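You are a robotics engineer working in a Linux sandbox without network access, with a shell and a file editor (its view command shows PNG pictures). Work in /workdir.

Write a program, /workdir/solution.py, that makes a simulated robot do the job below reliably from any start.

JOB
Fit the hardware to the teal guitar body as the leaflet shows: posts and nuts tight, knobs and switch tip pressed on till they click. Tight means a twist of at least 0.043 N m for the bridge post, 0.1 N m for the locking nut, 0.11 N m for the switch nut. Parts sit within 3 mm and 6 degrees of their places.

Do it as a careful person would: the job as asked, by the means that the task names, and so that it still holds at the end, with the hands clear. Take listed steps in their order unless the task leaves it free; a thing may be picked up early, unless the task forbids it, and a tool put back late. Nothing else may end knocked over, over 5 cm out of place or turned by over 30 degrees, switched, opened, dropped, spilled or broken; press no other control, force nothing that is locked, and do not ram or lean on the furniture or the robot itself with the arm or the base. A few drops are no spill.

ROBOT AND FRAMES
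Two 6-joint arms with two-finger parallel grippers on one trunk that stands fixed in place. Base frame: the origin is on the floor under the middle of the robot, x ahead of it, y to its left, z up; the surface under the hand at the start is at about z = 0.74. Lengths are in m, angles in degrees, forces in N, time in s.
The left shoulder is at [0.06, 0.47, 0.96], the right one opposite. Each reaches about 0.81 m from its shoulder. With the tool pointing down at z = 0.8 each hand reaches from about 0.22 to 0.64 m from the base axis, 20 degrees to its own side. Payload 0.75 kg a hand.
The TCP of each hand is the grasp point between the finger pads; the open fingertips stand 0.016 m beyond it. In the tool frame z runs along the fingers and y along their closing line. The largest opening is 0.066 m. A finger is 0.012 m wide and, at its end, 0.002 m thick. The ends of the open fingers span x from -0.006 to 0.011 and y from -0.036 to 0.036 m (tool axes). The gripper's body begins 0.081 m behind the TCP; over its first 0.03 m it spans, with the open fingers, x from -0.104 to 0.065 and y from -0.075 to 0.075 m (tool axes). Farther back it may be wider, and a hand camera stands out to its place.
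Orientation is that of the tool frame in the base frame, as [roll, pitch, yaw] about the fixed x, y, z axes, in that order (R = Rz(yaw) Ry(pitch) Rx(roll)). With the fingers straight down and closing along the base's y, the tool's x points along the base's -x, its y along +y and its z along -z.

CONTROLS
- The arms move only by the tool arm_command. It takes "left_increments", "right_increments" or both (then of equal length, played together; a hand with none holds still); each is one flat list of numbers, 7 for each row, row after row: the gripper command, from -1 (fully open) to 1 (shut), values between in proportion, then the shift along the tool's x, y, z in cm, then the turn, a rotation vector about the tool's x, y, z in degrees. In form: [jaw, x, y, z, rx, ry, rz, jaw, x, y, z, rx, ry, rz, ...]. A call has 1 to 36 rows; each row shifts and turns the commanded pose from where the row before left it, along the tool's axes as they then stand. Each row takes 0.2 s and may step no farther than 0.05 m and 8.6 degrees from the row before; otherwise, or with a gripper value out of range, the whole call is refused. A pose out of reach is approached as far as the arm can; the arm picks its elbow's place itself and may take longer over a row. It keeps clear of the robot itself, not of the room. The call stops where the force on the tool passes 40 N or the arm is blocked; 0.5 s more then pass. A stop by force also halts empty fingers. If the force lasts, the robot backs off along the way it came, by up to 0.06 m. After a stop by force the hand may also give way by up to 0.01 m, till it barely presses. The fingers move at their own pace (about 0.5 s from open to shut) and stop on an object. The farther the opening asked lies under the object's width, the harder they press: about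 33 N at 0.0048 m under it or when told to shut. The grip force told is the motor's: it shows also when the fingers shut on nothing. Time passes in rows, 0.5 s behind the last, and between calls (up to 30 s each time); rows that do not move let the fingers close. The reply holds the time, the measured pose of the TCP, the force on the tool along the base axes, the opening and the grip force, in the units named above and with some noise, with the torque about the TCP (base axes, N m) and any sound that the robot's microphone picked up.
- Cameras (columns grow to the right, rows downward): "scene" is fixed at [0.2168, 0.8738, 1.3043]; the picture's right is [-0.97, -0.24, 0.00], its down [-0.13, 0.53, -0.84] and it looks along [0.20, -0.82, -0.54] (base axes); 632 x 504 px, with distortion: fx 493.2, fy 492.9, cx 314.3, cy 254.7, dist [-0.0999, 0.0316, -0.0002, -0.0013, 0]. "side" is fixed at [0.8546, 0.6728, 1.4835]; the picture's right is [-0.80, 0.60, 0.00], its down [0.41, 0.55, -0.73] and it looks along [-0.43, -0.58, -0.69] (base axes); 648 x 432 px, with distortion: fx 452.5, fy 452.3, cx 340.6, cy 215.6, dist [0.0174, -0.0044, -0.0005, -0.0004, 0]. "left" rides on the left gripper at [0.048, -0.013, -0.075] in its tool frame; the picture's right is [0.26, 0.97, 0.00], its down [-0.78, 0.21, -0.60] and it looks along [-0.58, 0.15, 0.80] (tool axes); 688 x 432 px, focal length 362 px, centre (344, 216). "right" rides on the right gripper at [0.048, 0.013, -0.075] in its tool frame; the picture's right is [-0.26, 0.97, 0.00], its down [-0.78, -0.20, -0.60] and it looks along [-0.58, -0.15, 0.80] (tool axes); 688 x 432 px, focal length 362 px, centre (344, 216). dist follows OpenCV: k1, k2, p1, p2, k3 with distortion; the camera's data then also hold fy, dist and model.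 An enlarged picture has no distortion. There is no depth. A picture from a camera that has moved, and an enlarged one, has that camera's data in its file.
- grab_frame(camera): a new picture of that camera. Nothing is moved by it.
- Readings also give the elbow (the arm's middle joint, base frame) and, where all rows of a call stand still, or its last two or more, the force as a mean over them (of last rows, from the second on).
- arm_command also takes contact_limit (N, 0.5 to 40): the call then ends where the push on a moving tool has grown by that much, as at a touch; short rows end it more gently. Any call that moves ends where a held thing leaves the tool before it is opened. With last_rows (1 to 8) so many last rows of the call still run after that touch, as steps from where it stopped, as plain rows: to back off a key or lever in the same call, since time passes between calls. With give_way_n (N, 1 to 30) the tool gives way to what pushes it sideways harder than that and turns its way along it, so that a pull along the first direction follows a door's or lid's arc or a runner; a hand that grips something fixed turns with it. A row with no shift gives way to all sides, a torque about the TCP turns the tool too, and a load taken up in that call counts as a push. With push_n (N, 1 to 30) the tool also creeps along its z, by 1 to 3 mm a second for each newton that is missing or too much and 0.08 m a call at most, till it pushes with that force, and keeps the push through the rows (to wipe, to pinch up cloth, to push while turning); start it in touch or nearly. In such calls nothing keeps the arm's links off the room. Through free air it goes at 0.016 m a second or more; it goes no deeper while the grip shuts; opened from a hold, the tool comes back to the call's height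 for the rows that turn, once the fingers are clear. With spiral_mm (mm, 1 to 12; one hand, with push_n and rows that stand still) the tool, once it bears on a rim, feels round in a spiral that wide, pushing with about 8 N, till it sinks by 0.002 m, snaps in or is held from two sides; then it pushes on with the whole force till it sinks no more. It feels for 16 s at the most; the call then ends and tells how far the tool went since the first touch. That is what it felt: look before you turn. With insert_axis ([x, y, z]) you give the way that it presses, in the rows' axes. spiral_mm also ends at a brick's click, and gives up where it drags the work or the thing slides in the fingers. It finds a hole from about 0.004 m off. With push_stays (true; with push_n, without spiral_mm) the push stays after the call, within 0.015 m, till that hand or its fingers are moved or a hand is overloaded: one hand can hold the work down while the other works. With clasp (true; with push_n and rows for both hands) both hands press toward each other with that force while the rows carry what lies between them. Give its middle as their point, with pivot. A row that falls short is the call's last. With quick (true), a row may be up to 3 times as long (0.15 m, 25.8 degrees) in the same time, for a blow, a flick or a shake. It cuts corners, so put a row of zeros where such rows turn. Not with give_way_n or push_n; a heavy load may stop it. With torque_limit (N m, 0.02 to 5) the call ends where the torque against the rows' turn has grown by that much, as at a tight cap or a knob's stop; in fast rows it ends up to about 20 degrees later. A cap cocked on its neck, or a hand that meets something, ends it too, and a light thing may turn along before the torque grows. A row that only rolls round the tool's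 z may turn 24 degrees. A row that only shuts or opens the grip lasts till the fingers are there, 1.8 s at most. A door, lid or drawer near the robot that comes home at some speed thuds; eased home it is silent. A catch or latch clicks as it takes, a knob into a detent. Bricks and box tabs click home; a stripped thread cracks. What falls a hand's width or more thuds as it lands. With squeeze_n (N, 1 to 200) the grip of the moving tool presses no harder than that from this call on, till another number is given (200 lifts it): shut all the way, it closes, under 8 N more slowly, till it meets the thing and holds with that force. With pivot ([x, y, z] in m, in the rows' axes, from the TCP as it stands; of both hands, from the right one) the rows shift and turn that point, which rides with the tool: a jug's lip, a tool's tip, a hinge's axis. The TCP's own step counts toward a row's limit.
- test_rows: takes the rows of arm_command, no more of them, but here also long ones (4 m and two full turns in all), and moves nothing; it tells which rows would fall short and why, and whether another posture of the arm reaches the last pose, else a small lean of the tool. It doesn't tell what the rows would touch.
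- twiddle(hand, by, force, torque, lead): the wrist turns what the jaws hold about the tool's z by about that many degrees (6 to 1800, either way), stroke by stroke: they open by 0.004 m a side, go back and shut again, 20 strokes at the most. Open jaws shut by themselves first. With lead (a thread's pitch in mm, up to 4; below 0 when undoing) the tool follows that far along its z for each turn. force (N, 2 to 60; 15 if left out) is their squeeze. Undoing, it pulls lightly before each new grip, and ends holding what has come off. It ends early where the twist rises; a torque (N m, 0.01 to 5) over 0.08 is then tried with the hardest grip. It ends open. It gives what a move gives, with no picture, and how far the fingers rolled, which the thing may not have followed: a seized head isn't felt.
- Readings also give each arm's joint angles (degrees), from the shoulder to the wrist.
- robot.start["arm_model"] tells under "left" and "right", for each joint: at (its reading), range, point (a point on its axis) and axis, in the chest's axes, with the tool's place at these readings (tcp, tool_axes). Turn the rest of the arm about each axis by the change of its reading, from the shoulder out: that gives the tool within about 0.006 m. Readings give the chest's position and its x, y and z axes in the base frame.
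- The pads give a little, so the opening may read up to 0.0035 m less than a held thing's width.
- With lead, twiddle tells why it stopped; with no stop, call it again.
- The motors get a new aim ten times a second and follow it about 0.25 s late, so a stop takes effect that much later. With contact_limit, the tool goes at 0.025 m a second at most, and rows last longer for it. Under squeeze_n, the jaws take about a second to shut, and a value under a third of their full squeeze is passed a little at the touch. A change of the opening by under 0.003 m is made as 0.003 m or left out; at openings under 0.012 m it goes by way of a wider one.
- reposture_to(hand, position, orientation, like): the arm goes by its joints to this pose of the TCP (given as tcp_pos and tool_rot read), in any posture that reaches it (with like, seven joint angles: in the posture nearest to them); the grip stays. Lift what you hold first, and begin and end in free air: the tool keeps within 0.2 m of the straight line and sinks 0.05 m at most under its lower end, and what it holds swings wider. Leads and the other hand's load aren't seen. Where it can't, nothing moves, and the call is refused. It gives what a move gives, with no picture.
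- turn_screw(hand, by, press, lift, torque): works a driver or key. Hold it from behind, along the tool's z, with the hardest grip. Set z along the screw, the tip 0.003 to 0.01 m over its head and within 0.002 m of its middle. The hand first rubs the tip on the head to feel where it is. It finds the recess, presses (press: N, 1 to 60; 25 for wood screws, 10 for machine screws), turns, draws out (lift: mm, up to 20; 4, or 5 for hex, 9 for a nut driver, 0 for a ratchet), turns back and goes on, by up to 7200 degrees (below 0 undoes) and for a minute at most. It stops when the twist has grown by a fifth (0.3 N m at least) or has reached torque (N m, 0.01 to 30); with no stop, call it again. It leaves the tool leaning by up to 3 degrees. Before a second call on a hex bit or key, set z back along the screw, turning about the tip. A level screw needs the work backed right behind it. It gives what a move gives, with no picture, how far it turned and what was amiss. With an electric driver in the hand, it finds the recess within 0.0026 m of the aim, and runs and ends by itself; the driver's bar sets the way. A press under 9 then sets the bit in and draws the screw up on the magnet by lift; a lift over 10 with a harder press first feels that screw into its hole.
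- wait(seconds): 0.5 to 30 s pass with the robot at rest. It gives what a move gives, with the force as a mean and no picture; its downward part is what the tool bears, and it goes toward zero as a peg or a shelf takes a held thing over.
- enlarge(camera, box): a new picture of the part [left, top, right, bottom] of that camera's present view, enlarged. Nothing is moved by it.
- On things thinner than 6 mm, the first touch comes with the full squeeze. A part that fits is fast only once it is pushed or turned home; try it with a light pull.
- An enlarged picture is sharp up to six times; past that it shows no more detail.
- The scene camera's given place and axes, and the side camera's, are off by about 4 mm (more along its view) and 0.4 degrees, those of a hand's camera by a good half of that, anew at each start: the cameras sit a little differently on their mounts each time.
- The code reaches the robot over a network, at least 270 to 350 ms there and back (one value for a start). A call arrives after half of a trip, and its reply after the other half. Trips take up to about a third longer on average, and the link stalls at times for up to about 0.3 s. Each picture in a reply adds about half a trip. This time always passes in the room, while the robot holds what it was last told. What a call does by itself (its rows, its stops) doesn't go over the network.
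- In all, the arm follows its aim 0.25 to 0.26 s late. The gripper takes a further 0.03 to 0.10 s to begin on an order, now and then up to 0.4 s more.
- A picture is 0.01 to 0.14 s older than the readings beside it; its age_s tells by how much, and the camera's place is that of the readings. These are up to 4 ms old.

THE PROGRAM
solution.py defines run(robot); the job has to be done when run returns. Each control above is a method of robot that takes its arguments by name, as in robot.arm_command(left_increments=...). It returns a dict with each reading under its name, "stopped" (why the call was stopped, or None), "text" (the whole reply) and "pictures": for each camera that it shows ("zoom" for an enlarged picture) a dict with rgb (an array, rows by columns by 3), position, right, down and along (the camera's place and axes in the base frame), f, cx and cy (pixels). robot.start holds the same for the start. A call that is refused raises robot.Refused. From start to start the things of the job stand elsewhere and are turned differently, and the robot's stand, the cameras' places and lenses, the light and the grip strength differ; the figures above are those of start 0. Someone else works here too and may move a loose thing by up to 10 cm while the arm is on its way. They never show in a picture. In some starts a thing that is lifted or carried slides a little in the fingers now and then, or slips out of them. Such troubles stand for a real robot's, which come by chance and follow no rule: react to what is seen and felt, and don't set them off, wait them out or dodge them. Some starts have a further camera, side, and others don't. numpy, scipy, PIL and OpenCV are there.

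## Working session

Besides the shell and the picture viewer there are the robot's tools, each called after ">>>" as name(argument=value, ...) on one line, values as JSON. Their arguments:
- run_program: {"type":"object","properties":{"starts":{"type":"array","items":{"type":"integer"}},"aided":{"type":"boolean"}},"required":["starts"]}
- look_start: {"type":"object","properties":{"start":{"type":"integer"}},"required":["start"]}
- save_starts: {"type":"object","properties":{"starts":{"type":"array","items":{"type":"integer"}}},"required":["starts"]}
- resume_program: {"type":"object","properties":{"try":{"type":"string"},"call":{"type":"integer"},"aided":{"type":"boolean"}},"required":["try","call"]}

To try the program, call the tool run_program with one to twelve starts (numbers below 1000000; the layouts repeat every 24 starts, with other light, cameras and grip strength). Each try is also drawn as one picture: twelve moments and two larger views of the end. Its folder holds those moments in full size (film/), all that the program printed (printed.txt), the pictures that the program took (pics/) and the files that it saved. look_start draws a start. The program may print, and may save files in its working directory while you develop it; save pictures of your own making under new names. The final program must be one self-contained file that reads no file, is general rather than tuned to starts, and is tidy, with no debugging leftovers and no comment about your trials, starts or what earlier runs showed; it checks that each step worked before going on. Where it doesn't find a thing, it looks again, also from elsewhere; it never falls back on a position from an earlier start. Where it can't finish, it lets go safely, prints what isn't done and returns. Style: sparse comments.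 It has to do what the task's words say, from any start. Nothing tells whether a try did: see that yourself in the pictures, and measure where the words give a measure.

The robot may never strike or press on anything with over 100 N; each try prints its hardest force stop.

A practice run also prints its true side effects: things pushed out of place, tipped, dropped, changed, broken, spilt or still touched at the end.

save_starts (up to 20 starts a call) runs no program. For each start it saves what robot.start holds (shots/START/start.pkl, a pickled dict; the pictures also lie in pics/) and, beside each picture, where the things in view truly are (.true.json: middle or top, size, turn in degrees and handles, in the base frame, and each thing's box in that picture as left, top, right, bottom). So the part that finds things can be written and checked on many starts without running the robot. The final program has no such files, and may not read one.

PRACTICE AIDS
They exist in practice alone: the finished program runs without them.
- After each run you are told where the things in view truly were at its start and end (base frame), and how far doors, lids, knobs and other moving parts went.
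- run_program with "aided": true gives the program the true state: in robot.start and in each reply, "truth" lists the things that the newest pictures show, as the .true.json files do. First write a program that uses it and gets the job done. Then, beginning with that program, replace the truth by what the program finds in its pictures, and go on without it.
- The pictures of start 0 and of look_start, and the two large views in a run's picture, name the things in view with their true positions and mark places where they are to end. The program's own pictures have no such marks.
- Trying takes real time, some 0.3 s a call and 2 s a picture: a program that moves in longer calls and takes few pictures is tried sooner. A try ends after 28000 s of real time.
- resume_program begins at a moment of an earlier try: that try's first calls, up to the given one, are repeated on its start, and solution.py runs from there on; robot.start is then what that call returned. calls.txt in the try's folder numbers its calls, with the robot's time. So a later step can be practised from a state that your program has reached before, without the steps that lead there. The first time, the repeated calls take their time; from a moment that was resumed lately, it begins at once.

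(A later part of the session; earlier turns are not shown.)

>>> run_program(starts=[18], aided=true)

```text
start 18: the program ran to its end; ended at 6 s after 8 calls; force stops 0; side effects: none; picture: runs/003_start18/film.png
truly, at the start (base frame, m): covered pickup middle [0.429, -0.407, 0.753], turned -52.0 degrees; pickup ring middle [0.62, -0.554, 0.744], turned 64.0 degrees; brass spacer middle [0.348, 0.25, 0.754], turned 2.0 degrees; covered pickup middle [0.433, -0.512, 0.753], turned -34.0 degrees; pickup ring middle [0.545, -0.371, 0.744], turned -163.0 degrees; brass spacer middle [0.507, 0.354, 0.754], turned -22.0 degrees; bridge middle [0.336, -0.485, 0.746], turned -96.0 degrees; tailpiece middle [0.33, -0.564, 0.747], turned -176.0 degrees; switch washer middle [0.485, 0.214, 0.759], turned -90.0 degrees; finger guard middle [0.71, -0.403, 0.755], turned -84.0 degrees; bridge post middle [0.527, 0.276, 0.758], turned 3.0 degrees; locking nut middle [0.577, 0.249, 0.756], turned 66.0 degrees; bridge post middle [0.464, 0.391, 0.747], turned -140.0 degrees; locking nut middle [0.66, 0.187, 0.746], turned -62.0 degrees; control knob middle [0.341, 0.215, 0.757], turned -157.0 degrees; control knob middle [0.428, 0.288, 0.757], turned -57.0 degrees
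truly, at the end (base frame, m): covered pickup middle [0.429, -0.407, 0.753], turned -52.0 degrees; pickup ring middle [0.62, -0.554, 0.744], turned 64.0 degrees; brass spacer middle [0.348, 0.25, 0.754], turned 2.0 degrees; covered pickup middle [0.433, -0.512, 0.753], turned -34.0 degrees; pickup ring middle [0.545, -0.371, 0.744], turned -163.0 degrees; brass spacer middle [0.507, 0.354, 0.754], turned -22.0 degrees; bridge middle [0.336, -0.485, 0.746], turned -96.0 degrees; tailpiece middle [0.33, -0.564, 0.747], turned -176.0 degrees; switch washer middle [0.485, 0.214, 0.759], turned -90.0 degrees; finger guard middle [0.71, -0.403, 0.755], turned -84.0 degrees; bridge post middle [0.527, 0.276, 0.758], turned 3.0 degrees; locking nut middle [0.577, 0.249, 0.756], turned 66.0 degrees; bridge post middle [0.464, 0.391, 0.747], turned -140.0 degrees; locking nut middle [0.66, 0.187, 0.746], turned -62.0 degrees; control knob middle [0.341, 0.215, 0.757], turned -157.0 degrees; control knob middle [0.428, 0.288, 0.757], turned -57.0 degrees
.2251]
left joints allow a turn about the tool's z of: [240.0, -100.0]
chest position: [-0.0001, -0.0001, 0.9601]
chest axes: [[1.0, 0.0, 0.0], [0.0, 1.0, 0.0], [0.0, 0.0, 1.0]] []
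[{'name': 'covered pickup', 'centre': [0.429, -0.407, 0.753], 'size': [0.038, 0.07, 0.026], 'yaw': -52.0, 'tilt': 0, 'foot_top_z': [0.74, 0.766]}, {'name': 'pickup ring', 'centre': [0.62, -0.554, 0.744], 'size': [0.046, 0.089, 0.008], 'yaw': 64.0, 'tilt': 0, 'foot_top_z': [0.74, 0.748]}, {'name': 'brass spacer', 'centre': [0.348, 0.25, 0.754], 'size': [0.014, 0.013, 0.008], 'yaw': 2.0, 'tilt': 0, 'foot_top_z': [0.75, 0.758]}, {'name': 'covered pickup', 'centre': [0.433, -0.512, 0.753], 'size': [0.038, 0.07, 0.026], 'yaw': -34.0, 'tilt': 0, 'foot_top_z': [0.74, 0.766]}, {'name': 'pickup ring', 'centre': [0.545, -0.371, 0.744], 'size': [0.046, 0.089, 0.008], 'yaw': -163.0, 'tilt': 0, 'foot_top_z': [0.74, 0.748]}, {'name': 'brass spacer', 'centre': [0.507, 0.354, 0.754], 'size': [0.014, 0.013, 0.008], 'yaw': -22.0, 'tilt': 0, 'foot_top_z': [0.75, 0.758]}, {'name': 'bridge', 'centre': [0.336, -0.485, 0.746], 'size': [0.014, 0.087, 0.012], 'yaw': -96.0, 'tilt': 0, 'foot_top_z': [0.74, 0.752]}, {'name': 'tailpiece', 'centre': [0.33, -0.564, 0.747], 'size': [0.018, 0.101, 0.015], 'yaw': -176.0, 'tilt': 0, 'foot_top_z': [0.74, 0.755]}, {'name': 'switch washer', 'centre': [0.485, 0.214, 0.759], 'size': [0.034, 0.032, 0.002], 'yaw': -90.0, 'tilt': 0, 'foot_top_z': [0.758, 0.76]}, {'name': 'finger guard', 'centre': [0.71, -0.403, 0.755], 'size': [0.125, 0.046, 0.003], 'yaw': -84.0, 'tilt': 0, 'foot_top_z': [0.754, 0.757]}, {'name': 'bridge post', 'centre': [0.527, 0.276, 0.758], 'size': [0.016, 0.016, 0.022], 'yaw': 3.0, 'tilt': 90, 'foot_top_z': [0.75, 0.766]}, {'name': 'locking nut', 'centre': [0.577, 0.249, 0.756], 'size': [0.016, 0.016, 0.012], 'yaw': 66.0, 'tilt': 0, 'foot_top_z': [0.75, 0.762]}, {'name': 'bridge post', 'centre': [0.464, 0.391, 0.747], 'size': [0.016, 0.016, 0.022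], 'yaw': -140.0, 'tilt': 124, 'foot_top_z': [0.733, 0.761]}, {'name': 'locking nut', 'centre': [0.66, 0.187, 0.746], 'size': [0.016, 0.016, 0.012], 'yaw': -62.0, 'tilt': 0, 'foot_top_z': [0.74, 0.752]}, {'name': 'control knob', 'centre': [0.341, 0.215, 0.757], 'size': [0.025, 0.024, 0.014], 'yaw': -157.0, 'tilt': 0, 'foot_top_z': [0.75, 0.764]}, {'name': 'control knob', 'centre': [0.428, 0.288, 0.757], 'size': [0.025, 0.024, 0.014], 'yaw': -57.0, 'tilt': 0, 'foot_top_z': [0.75, 0.764]}]
['Refused', 'start']
```

```bash
cd /workdir; ls -R runs/003_start18; cat runs/003_start18/calls.txt; cut -c1-400 runs/003_start18/printed.txt
```

```text
runs/003_start18:
calls.txt
film
film.png
pics
printed.txt
solution.py

runs/003_start18/film:
00_0s.png
01_0s.png
02_0s.png
03_5s.png
04_5s.png
05_5s.png
06_5s.png
07_5s.png
08_5s.png
09_6s.png
10_6s.png
11_6s.png

runs/003_start18/pics:
000_left.json
000_left.png
000_right.json
000_right.png
000_scene.json
000_scene.png
000_side.json
000_side.png
001_zoom.json
001_zoom.png
002_zoom.json
002_zoom.png
003_zoom.json
003_zoom.png
004_left.json
004_left.png
007_left.json
007_left.png
008_zoom.json
008_zoom.png
1 0.3 s enlarge
2 0.8 s enlarge
3 1.3 s enlarge
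4 1.9 s grab_frame
5 4.3 s arm_command
6 4.7 s grab_frame
7 5.2 s enlarge
[{'name': 'covered pickup', 'centre': [0.429, -0.407, 0.753], 'size': [0.038, 0.07, 0.026], 'yaw': -52.0, 'tilt': 0, 'foot_top_z': [0.74, 0.766]}, {'name': 'pickup ring', 'centre': [0.62, -0.554, 0.744], 'size': [0.046, 0.089, 0.008], 'yaw': 64.0, 'tilt': 0, 'foot_top_z': [0.74, 0.748]}, {'name': 'brass spacer', 'centre': [0.348, 0.25, 0.754], 'size': [0.014, 0.013, 0.008], 'yaw': 2.0, 'tilt': 0, 
1.80 times; it has an f, cx and cy of its own
{'position': array([0.3233, 0.8729, 1.1551]), 'right': array([-0.9851, -0.1718,  0.    ]), 'down': array([-0.0615,  0.3527, -0.9337]), 'along': array([ 0.1604, -0.9198, -0.3581]), 'f': 961.2, 'cx': 610.3, 'cy': 232.5, 'age_s': 0.021} (504, 632, 3)
taken ['stopped', 'text', 'taken', 'truth', 'pictures']
refused it found no way there; nothing moved
clock: 4.3
left_tcp_pos: [0.2751, 0.0966, 1.0653]
left_tool_rot: [178.3, 14.1, 179.5]
left_contact_force: [2.2, -4.2, 1.2]
left_mean force: [2.65, -4.68, 1.54]
left_torque: [0.01, 0.07, -0.02]
left_opening: 0.066
left_grip_force: 0.0
left_joint angles: [66.3, 10.7, 0.0, 76.4, -13.5, 88.6, 65.8]
left_elbow: [0.106, 0.3658, 1.244]
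right_tcp_pos: [0.3335, -0.1158, 1.0209]
right_tool_rot: [-179.0, -0.8, -179.7]
right_contact_force: [-0.2, -0.3, -0.4]
right_mean force: [0.29, 0.31, 0.43]
right_torque: [-0.06, 0.01, -0.02]
right_opening: 0.066
right_grip_force: 0.1
right_joint angles: [52.3, 18.5, 0.0, 72.4, 0.1, 90.4, 52.0]
right_elbow: [0.1529, -0.35, 1.2251]
left joints allow a turn about the tool's z of: [240.0, -100.0]
chest position: [-0.0001, -0.0001, 0.9601]
chest axes: [[1.0, 0.0, 0.0], [0.0, 1.0, 0.0], [0.0, 0.0, 1.0]] []
[{'name': 'covered pickup', 'centre': [0.429, -0.407, 0.753], 'size': [0.038, 0.07, 0.026], 'yaw': -52.0, 'tilt': 0, 'foot_top_z': [0.74, 0.766]}, {'name': 'pickup ring', 'centre': [0.62, -0.554, 0.744], 'size': [0.046, 0.089, 0.008], 'yaw': 64.0, 'tilt': 0, 'foot_top_z': [0.74, 0.748]}, {'name': 'brass spacer', 'centre': [0.348, 0.25, 0.754], 'size': [0.014, 0.013, 0.008], 'yaw': 2.0, 'tilt': 0, 
['Refused', 'start']
```

View /workdir/runs/003_start18/film.png

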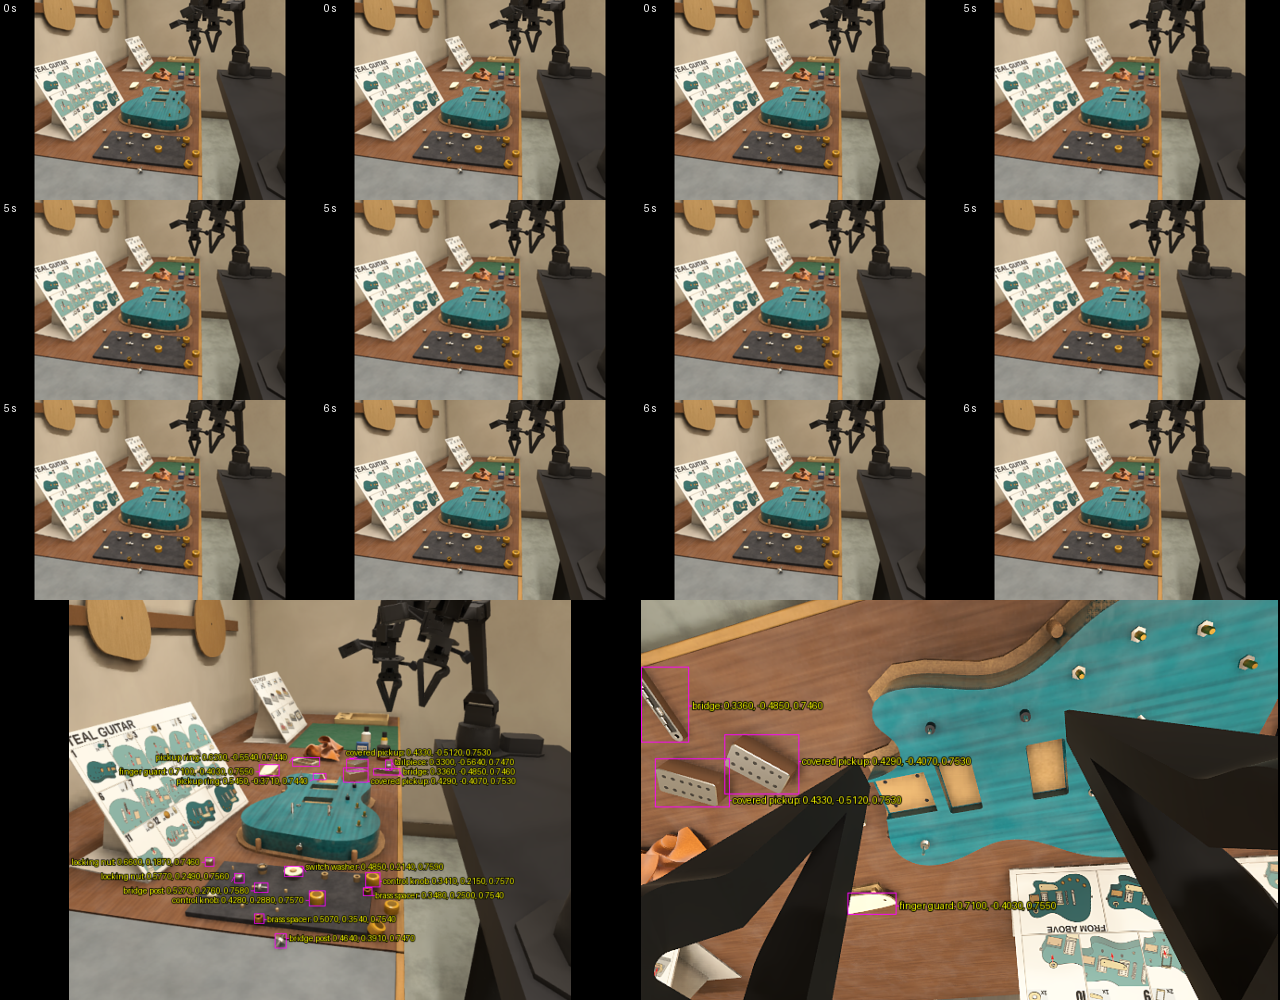

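View /workdir/runs/003_start18/pics/001_zoom.png

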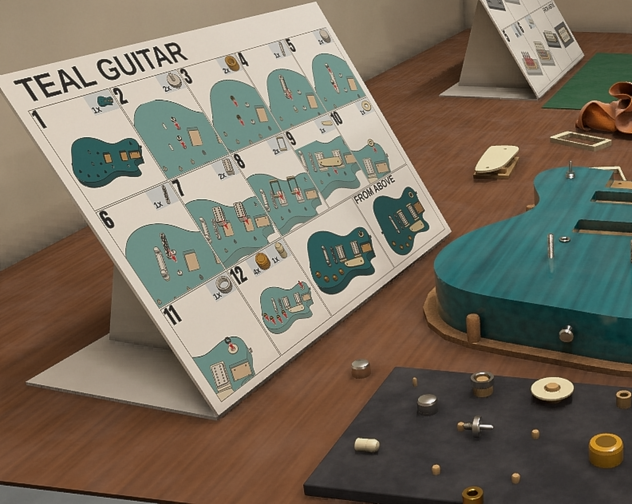

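View /workdir/runs/003_start18/pics/008_zoom.png

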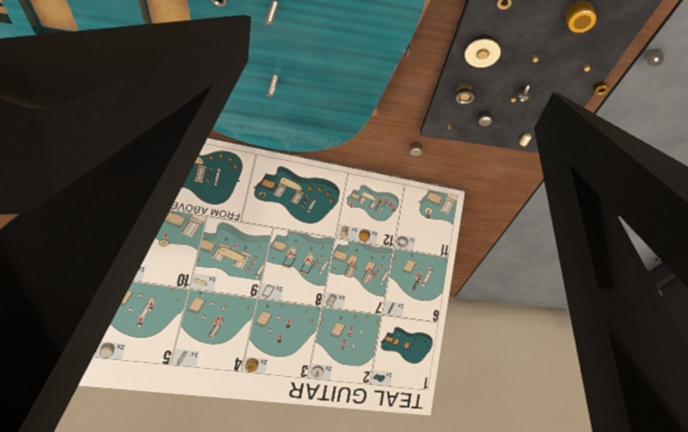

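```bash
cd /workdir; cat > solution.py <<'EOF'
import numpy as np, pickle
from PIL import Image
from scipy.spatial.transform import Rotation as Rot

def R_of(r, h): return Rot.from_euler('xyz', r[h+'_tool_rot'], degrees=True)
def go(robot, r, h, p, R, jaw=-1):
    p0=np.array(r[h+'_tcp_pos']); R0=R_of(r,h)
    rv=(R0.inv()*R).as_rotvec()
    n=int(max(np.linalg.norm(p-p0)/0.03, np.degrees(np.linalg.norm(rv))/7))+1
    rows=[]
    for i in range(n):
        Ri=R0*Rot.from_rotvec(rv*i/n)
        rows+= [jaw, *(Ri.inv().apply((p-p0)/n)*100), *np.degrees(rv/n)]
    rows+=[jaw,0,0,0,0,0,0]*2
    r=robot.arm_command(**{h+'_increments':[float(x) for x in rows]})
    print(h, p, r[h+'_tcp_pos'], r[h+'_tool_rot'], r['stopped'])
    return r

def run(robot):
    r=robot.start
    D=Rot.from_euler('xyz',[180,0,180],degrees=True)
    r=go(robot,r,'right',np.array([0.35,-0.40,1.0]),D)
    r=go(robot,r,'left',np.array([0.40,0.06,1.0]),D*Rot.from_euler('y',-25,degrees=True))
    robot.grab_frame(camera='left')
    for y in range(80,432-60,66):
        for x in range(60,560,105):
            robot.enlarge(camera='left', box=[x,y,x+115,y+72])
    robot.grab_frame(camera='right')
EOF
```

```text
(no output)
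```

>>> run_program(starts=[18])

```text
start 18: the program ran to its end; ended at 21 s after 29 calls; force stops 0; side effects: none; picture: runs/004_start18/film.png
truly, at the start (base frame, m): covered pickup middle [0.429, -0.407, 0.753], turned -52.0 degrees; pickup ring middle [0.62, -0.554, 0.744], turned 64.0 degrees; brass spacer middle [0.348, 0.25, 0.754], turned 2.0 degrees; covered pickup middle [0.433, -0.512, 0.753], turned -34.0 degrees; pickup ring middle [0.545, -0.371, 0.744], turned -163.0 degrees; brass spacer middle [0.507, 0.354, 0.754], turned -22.0 degrees; bridge middle [0.336, -0.485, 0.746], turned -96.0 degrees; tailpiece middle [0.33, -0.564, 0.747], turned -176.0 degrees; switch washer middle [0.485, 0.214, 0.759], turned -90.0 degrees; finger guard middle [0.71, -0.403, 0.755], turned -84.0 degrees; bridge post middle [0.527, 0.276, 0.758], turned 3.0 degrees; locking nut middle [0.577, 0.249, 0.756], turned 66.0 degrees; bridge post middle [0.464, 0.391, 0.747], turned -140.0 degrees; locking nut middle [0.66, 0.187, 0.746], turned -62.0 degrees; control knob middle [0.341, 0.215, 0.757], turned -157.0 degrees; control knob middle [0.428, 0.288, 0.757], turned -57.0 degrees
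truly, at the end (base frame, m): covered pickup middle [0.429, -0.407, 0.753], turned -52.0 degrees; pickup ring middle [0.62, -0.554, 0.744], turned 64.0 degrees; brass spacer middle [0.348, 0.25, 0.754], turned 2.0 degrees; covered pickup middle [0.433, -0.512, 0.753], turned -34.0 degrees; pickup ring middle [0.545, -0.371, 0.744], turned -163.0 degrees; brass spacer middle [0.507, 0.354, 0.754], turned -22.0 degrees; bridge middle [0.336, -0.485, 0.746], turned -96.0 degrees; tailpiece middle [0.33, -0.564, 0.747], turned -176.0 degrees; switch washer middle [0.485, 0.214, 0.759], turned -90.0 degrees; finger guard middle [0.71, -0.403, 0.755], turned -84.0 degrees; bridge post middle [0.527, 0.276, 0.758], turned 3.0 degrees; locking nut middle [0.577, 0.249, 0.756], turned 66.0 degrees; bridge post middle [0.464, 0.391, 0.747], turned -140.0 degrees; locking nut middle [0.66, 0.187, 0.746], turned -62.0 degrees; control knob middle [0.341, 0.215, 0.757], turned -157.0 degrees; control knob middle [0.428, 0.288, 0.757], turned -57.0 degrees
right [ 0.35 -0.4   1.  ] [0.3493, -0.3989, 0.9978] [179.4, -0.3, 180.0] None
left [0.4  0.06 1.  ] [0.3959, 0.0595, 1.0052] [-179.6, 24.7, 179.8] None
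```

```bash
cd /workdir; ls runs/004_start18/pics | tr '\n' ' '; cat runs/004_start18/pics/00[45]_zoom.json; python3 -c "
import cv2, numpy as np, glob, json
fs=sorted(glob.glob('runs/004_start18/pics/*_zoom.png'))
big=np.zeros((432*6,688*6,3),np.uint8)
for f in fs:
    j=json.load(open(f[:-3]+'json')); im=cv2.imread(f)
    s=362*6/j['f']
    M=np.array([[s,0,344*6-s*j['cx']],[0,s,216*6-s*j['cy']]])
    w=cv2.warpAffine(im,M,(688*6,432*6)); m=cv2.warpAffine(np.ones(im.shape[:2],np.uint8),M,(688*6,432*6),flags=cv2.INTER_NEAREST)
    m=cv2.erode(m,np.ones((3,3)))
    big[m>0]=w[m>0]
big=big[::-1,::-1]
cv2.imwrite('pics/leaf_big.png',big)
cv2.imwrite('pics/leaf_small.png',cv2.resize(big,None,fx=.33,fy=.33,interpolation=cv2.INTER_AREA))
"
```

```text
000_left.json 000_left.png 000_right.json 000_right.png 000_scene.json 000_scene.png 000_side.json 000_side.png 004_left.json 004_left.png 005_zoom.json 005_zoom.png 006_zoom.json 006_zoom.png 007_zoom.json 007_zoom.png 008_zoom.json 008_zoom.png 009_zoom.json 009_zoom.png 010_zoom.json 010_zoom.png 011_zoom.json 011_zoom.png 012_zoom.json 012_zoom.png 013_zoom.json 013_zoom.png 015_zoom.json 015_zoom.png 016_zoom.json 016_zoom.png 017_zoom.json 017_zoom.png 018_zoom.json 018_zoom.png 019_zoom.json 019_zoom.png 020_zoom.json 020_zoom.png 021_zoom.json 021_zoom.png 022_zoom.json 022_zoom.png 023_zoom.json 023_zoom.png 025_zoom.json 025_zoom.png 026_zoom.json 026_zoom.png 027_zoom.json 027_zoom.png 028_zoom.json 028_zoom.png 029_zoom.json 029_zoom.png 030_zoom.json 030_zoom.png 031_zoom.json 031_zoom.png 032_right.json 032_right.png {"position": [0.3209, 0.0479, 1.0539], "right": [-0.2271, 0.9674, -0.1121], "down": [0.456, 0.2074, 0.8655], "along": [0.8605, 0.1454, -0.4882], "f": 2166.0, "cx": 1699.1, "cy": 814.3, "age_s": 0.024}
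```

View /workdir/pics/leaf_small.png

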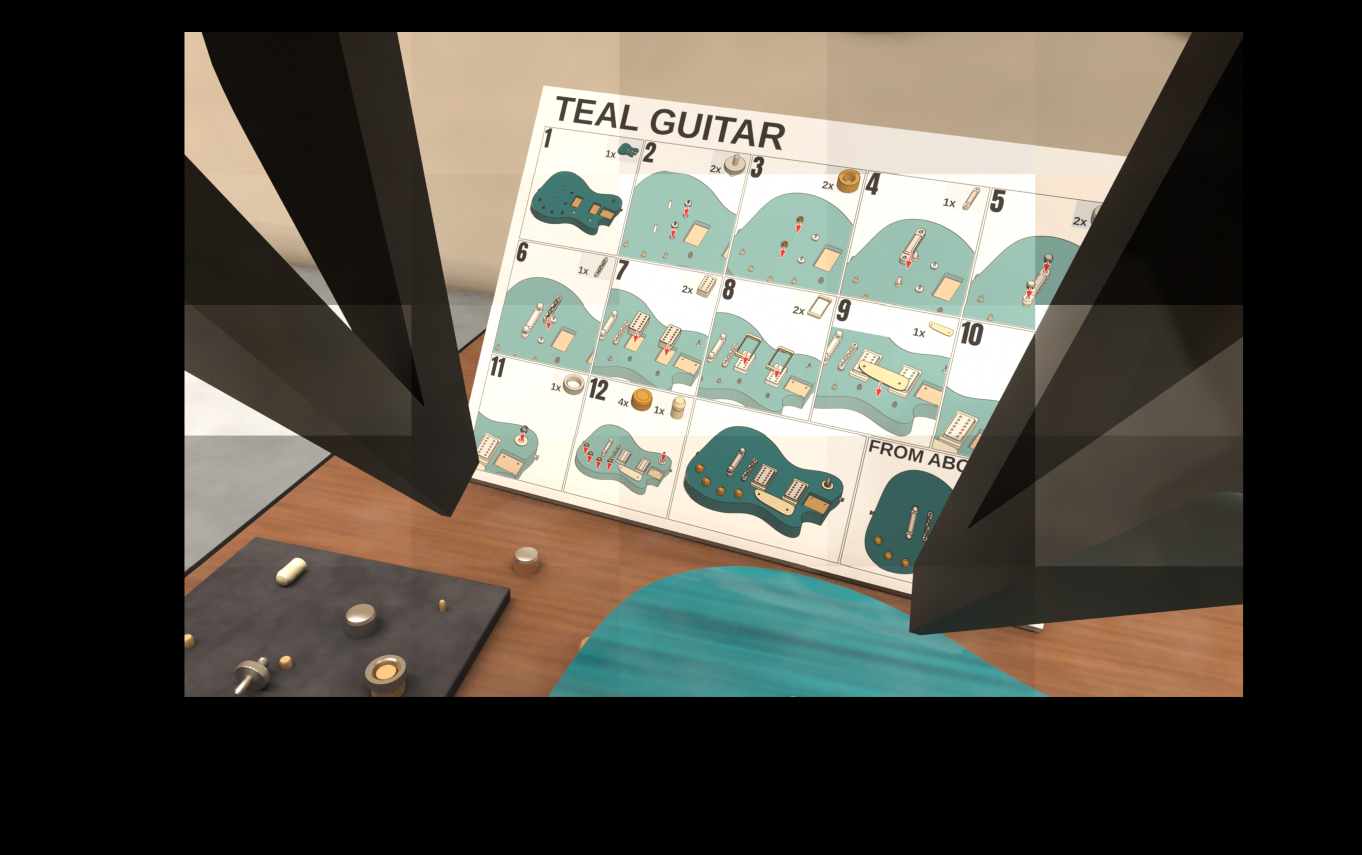

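```bash
cd /workdir; python3 -c "
import cv2
b=cv2.imread('pics/leaf_big.png')
cv2.imwrite('pics/leaf_a.png',b[350:1350,1430:3400])
cv2.imwrite('pics/leaf_b.png',b[850:1800,1400:3100])
"
```

```text
(no output)
```

View /workdir/pics/leaf_a.png

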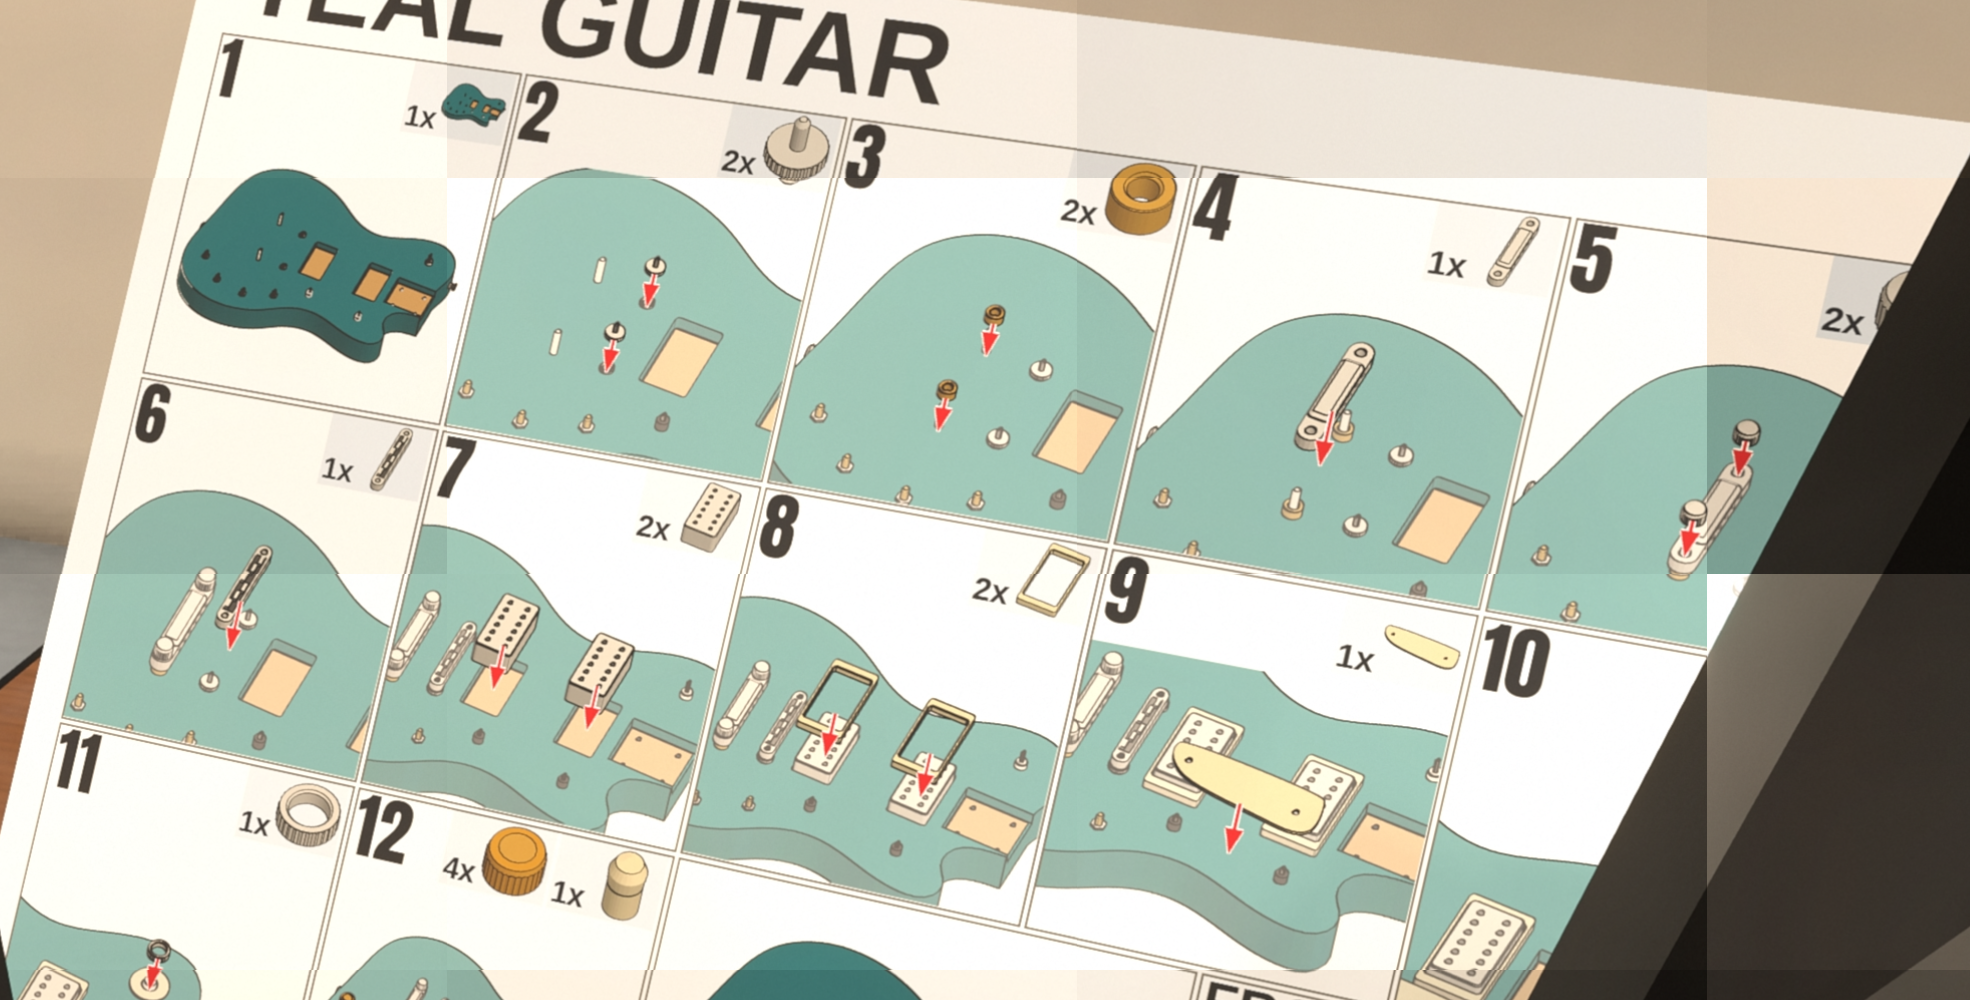

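View /workdir/pics/leaf_b.png

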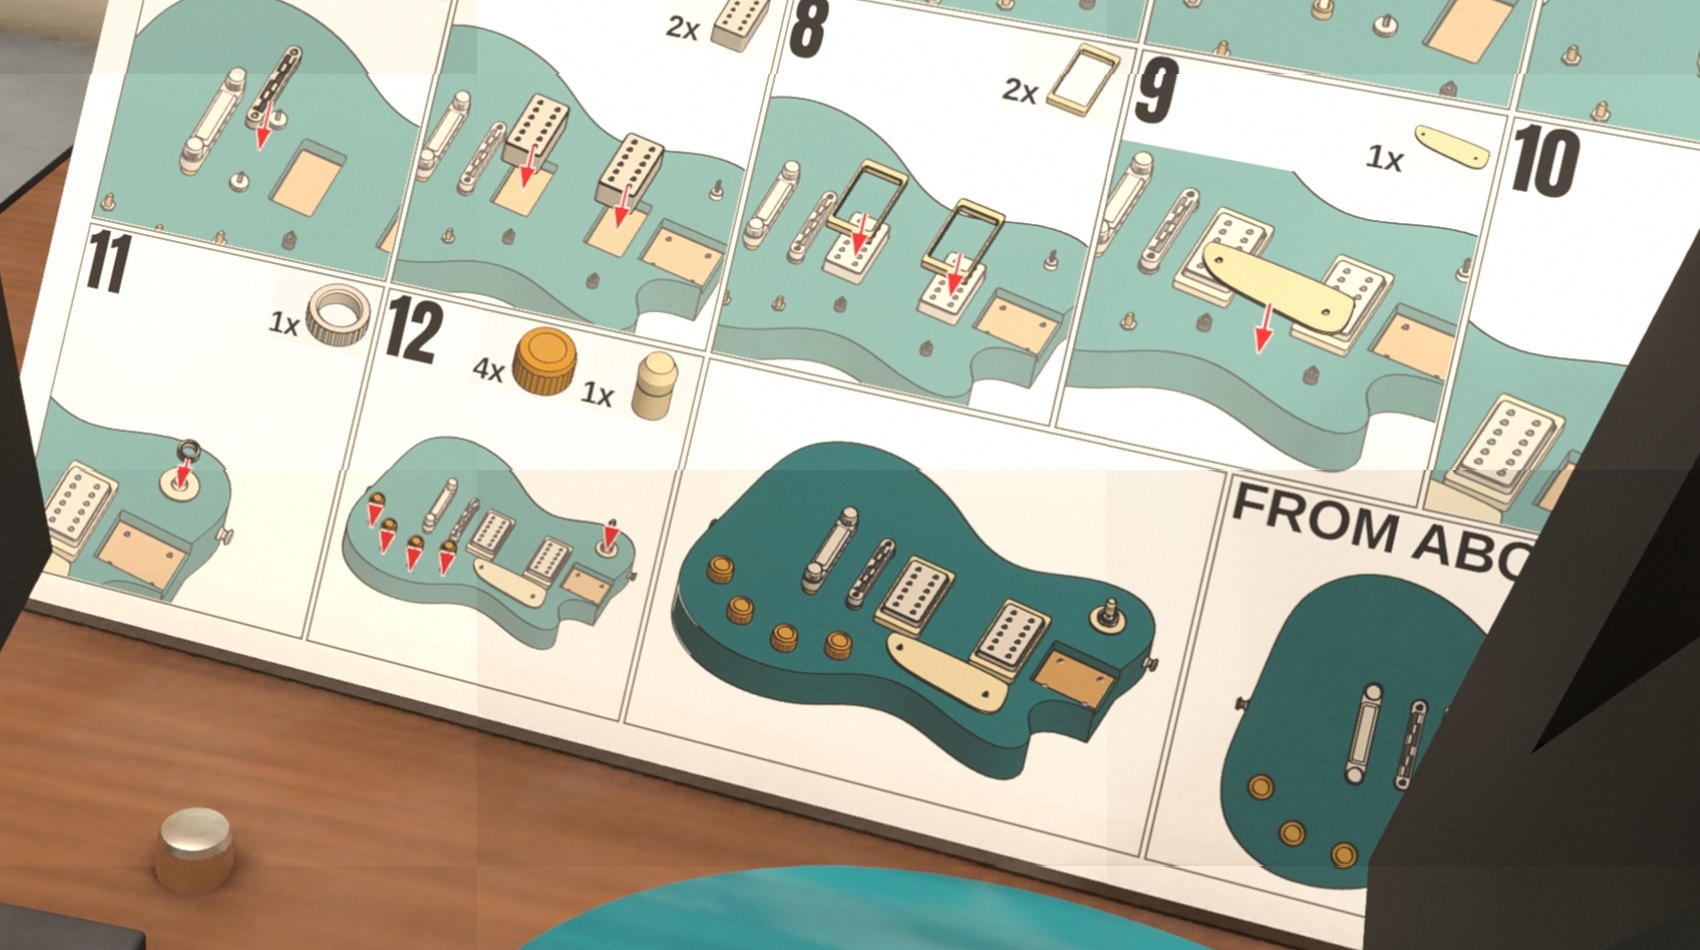

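```bash
cd /workdir; python3 -c "
import json,glob,collections
D=collections.defaultdict(list)
for i in range(24):
    seen={}
    for f in glob.glob(f'shots/{i}/pics/*.true.json'):
        for t in json.load(open(f))['things']:
            seen[(t['name'],tuple(t['centre']))]=t
    print(i,len(seen),end='; ')
    for t in seen.values(): D[t['name']].append((i,t))
print()
import numpy as np
for n,l in D.items():
    c=np.array([t['centre'] for i,t in l])
    print(n,len(l),l[0][1]['size'],c.min(0),c.max(0),collections.Counter((t['tilt'],t['centre'][2]) for i,t in l), set(k for i,t in l for k in t))
for n in ['switch washer','finger guard']:
    print([(t['centre'][:2],t['yaw']) for i,t in D[n]])
"
```

```text
0 16; 1 16; 2 16; 3 16; 4 16; 5 16; 6 16; 7 16; 8 16; 9 16; 10 16; 11 16; 12 16; 13 16; 14 16; 15 16; 16 16; 17 16; 18 16; 19 16; 20 16; 21 16; 22 16; 23 16; 
covered pickup 48 [0.038, 0.07, 0.026] [ 0.277 -0.57   0.753] [ 0.612 -0.172  0.753] Counter({(0, 0.753): 48}) {'name', 'centre', 'tilt', 'yaw', 'foot_top_z', 'size'}
pickup ring 48 [0.046, 0.089, 0.008] [ 0.322 -0.554  0.744] [ 0.726 -0.191  0.744] Counter({(0, 0.744): 48}) {'name', 'centre', 'tilt', 'yaw', 'foot_top_z', 'size'}
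brass spacer 48 [0.014, 0.013, 0.008] [0.253 0.046 0.744] [0.761 0.518 0.754] Counter({(0, 0.754): 21, (0, 0.744): 21, (90, 0.747): 4, (180, 0.744): 2}) {'name', 'centre', 'tilt', 'yaw', 'foot_top_z', 'box', 'size'}
bridge 24 [0.014, 0.087, 0.012] [ 0.263 -0.57   0.746] [ 0.695 -0.274  0.746] Counter({(0, 0.746): 24}) {'name', 'centre', 'tilt', 'yaw', 'foot_top_z', 'size'}
tailpiece 24 [0.018, 0.101, 0.015] [ 0.314 -0.564  0.747] [ 0.78  -0.247  0.747] Counter({(0, 0.747): 24}) {'name', 'centre', 'tilt', 'yaw', 'foot_top_z', 'size'}
switch washer 24 [0.034, 0.032, 0.002] [0.435 0.214 0.759] [0.485 0.364 0.759] Counter({(0, 0.759): 24}) {'name', 'centre', 'tilt', 'yaw', 'foot_top_z', 'box', 'size'}
finger guard 24 [0.125, 0.046, 0.003] [ 0.538 -0.424  0.755] [ 0.71  -0.27   0.755] Counter({(0, 0.755): 24}) {'name', 'centre', 'tilt', 'yaw', 'foot_top_z', 'box', 'size'}
bridge post 48 [0.016, 0.016, 0.022] [0.275 0.11  0.747] [0.688 0.446 0.758] Counter({(90, 0.758): 23, (90, 0.748): 22, (124, 0.747): 2, (133, 0.747): 1}) {'name', 'centre', 'tilt', 'yaw', 'foot_top_z', 'box', 'size'}
locking nut 48 [0.016, 0.016, 0.012] [0.268 0.141 0.746] [0.749 0.488 0.756] Counter({(0, 0.746): 23, (0, 0.756): 22, (180, 0.746): 2, (89, 0.748): 1}) {'name', 'centre', 'tilt', 'yaw', 'foot_top_z', 'box', 'size'}
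control knob 48 [0.025, 0.024, 0.014] [0.257 0.176 0.747] [0.689 0.513 0.757] Counter({(0, 0.757): 21, (0, 0.747): 18, (35, 0.753): 2, (38, 0.753): 1, (180, 0.747): 1, (32, 0.753): 1, (39, 0.753): 1, (40, 0.753): 1, (31, 0.752): 1, (28, 0.752): 1}) {'name', 'centre', 'tilt', 'yaw', 'foot_top_z', 'box', 'size'}
[([0.485, 0.314], -90.0), ([0.485, 0.314], -90.0), ([0.485, 0.314], -90.0), ([0.485, 0.314], -90.0), ([0.435, 0.264], -90.0), ([0.485, 0.264], -90.0), ([0.485, 0.264], -90.0), ([0.485, 0.314], -90.0), ([0.435, 0.264], -90.0), ([0.485, 0.364], -90.0), ([0.485, 0.314], -90.0), ([0.485, 0.314], -90.0), ([0.485, 0.314], -90.0), ([0.485, 0.314], -90.0), ([0.485, 0.264], -90.0), ([0.485, 0.214], -90.0), ([0.485, 0.314], -90.0), ([0.485, 0.364], -90.0), ([0.485, 0.214], -90.0), ([0.485, 0.314], -90.0), ([0.485, 0.214], -90.0), ([0.435, 0.214], -90.0), ([0.435, 0.264], -90.0), ([0.485, 0.364], -90.0)]
[([0.6, -0.34], -82.0), ([0.606, -0.274], -105.0), ([0.625, -0.276], -101.0), ([0.703, -0.308], -122.0), ([0.55, -0.348], -99.0), ([0.616, -0.372], -90.0), ([0.603, -0.402], -76.0), ([0.644, -0.365], -73.0), ([0.562, -0.333], -80.0), ([0.618, -0.302], -72.0), ([0.692, -0.332], -102.0), ([0.603, -0.377], -79.0), ([0.686, -0.306], -51.0), ([0.618, -0.275], -90.0), ([0.605, -0.374], -79.0), ([0.598, -0.424], -96.0), ([0.61, -0.303], -85.0), ([0.625, -0.318], -101.0), ([0.71, -0.403], -84.0), ([0.626, -0.27], -93.0), ([0.667, -0.421], -81.0), ([0.538, -0.368], -83.0), ([0.589, -0.412], -86.0), ([0.643, -0.295], -89.0)]
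```

>>> look_start(start=20)

```text
clock: 0.0
left_tcp_pos: [0.3309, 0.1245, 1.0264]
left_tool_rot: [179.0, -0.9, 179.8]
left_contact_force: [-0.4, -1.5, -0.1]
left_torque: [-0.02, 0.01, -0.01]
left_opening: 0.0659
left_grip_force: 0.1
left_joint angles: [51.9, 16.8, 0.0, 73.9, 0.1, 90.6, 51.6]
left_elbow: [0.1491, 0.357, 1.2299]
right_tcp_pos: [0.3207, -0.1476, 1.0151]
right_tool_rot: [-179.2, -0.8, -179.7]
right_contact_force: [0.2, 0.0, 0.7]
right_torque: [0.01, -0.01, -0.02]
right_opening: 0.0659
right_grip_force: 0.0
right_joint angles: [51.0, 11.8, 0.0, 83.3, 0.2, 86.0, 50.6]
right_elbow: [0.135, -0.377, 1.2408]
chest position: [-0.0, -0.0001, 0.96]
chest axes: [[1.0, 0.0, 0.0], [0.0, 1.0, 0.0], [0.0, 0.0, 1.0]]
pictures: runs/005_start20/pics/000_scene.png, runs/005_start20/pics/000_right.png, runs/005_start20/pics/000_left.png, runs/005_start20/pics/000_side.png
```

```bash
cd /workdir; python3 -c "
import pickle, numpy as np, cv2
for b in range(2):
    ims=[]
    for i in range(12*b,12*b+12):
        s=pickle.load(open(f'shots/{i}/start.pkl','rb'))
        p=s['pictures']['left']
        im=p['rgb'][:,:,::-1][:400,120:620].copy()
        cv2.putText(im,str(i),(5,25),0,1,(0,0,255),2)
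        ims.append(im)
    cv2.imwrite(f'pics/m_left{b}.png',np.vstack([np.hstack(ims[r*4:r*4+4]) for r in range(3)]))
"
```

```text
(no output)
```

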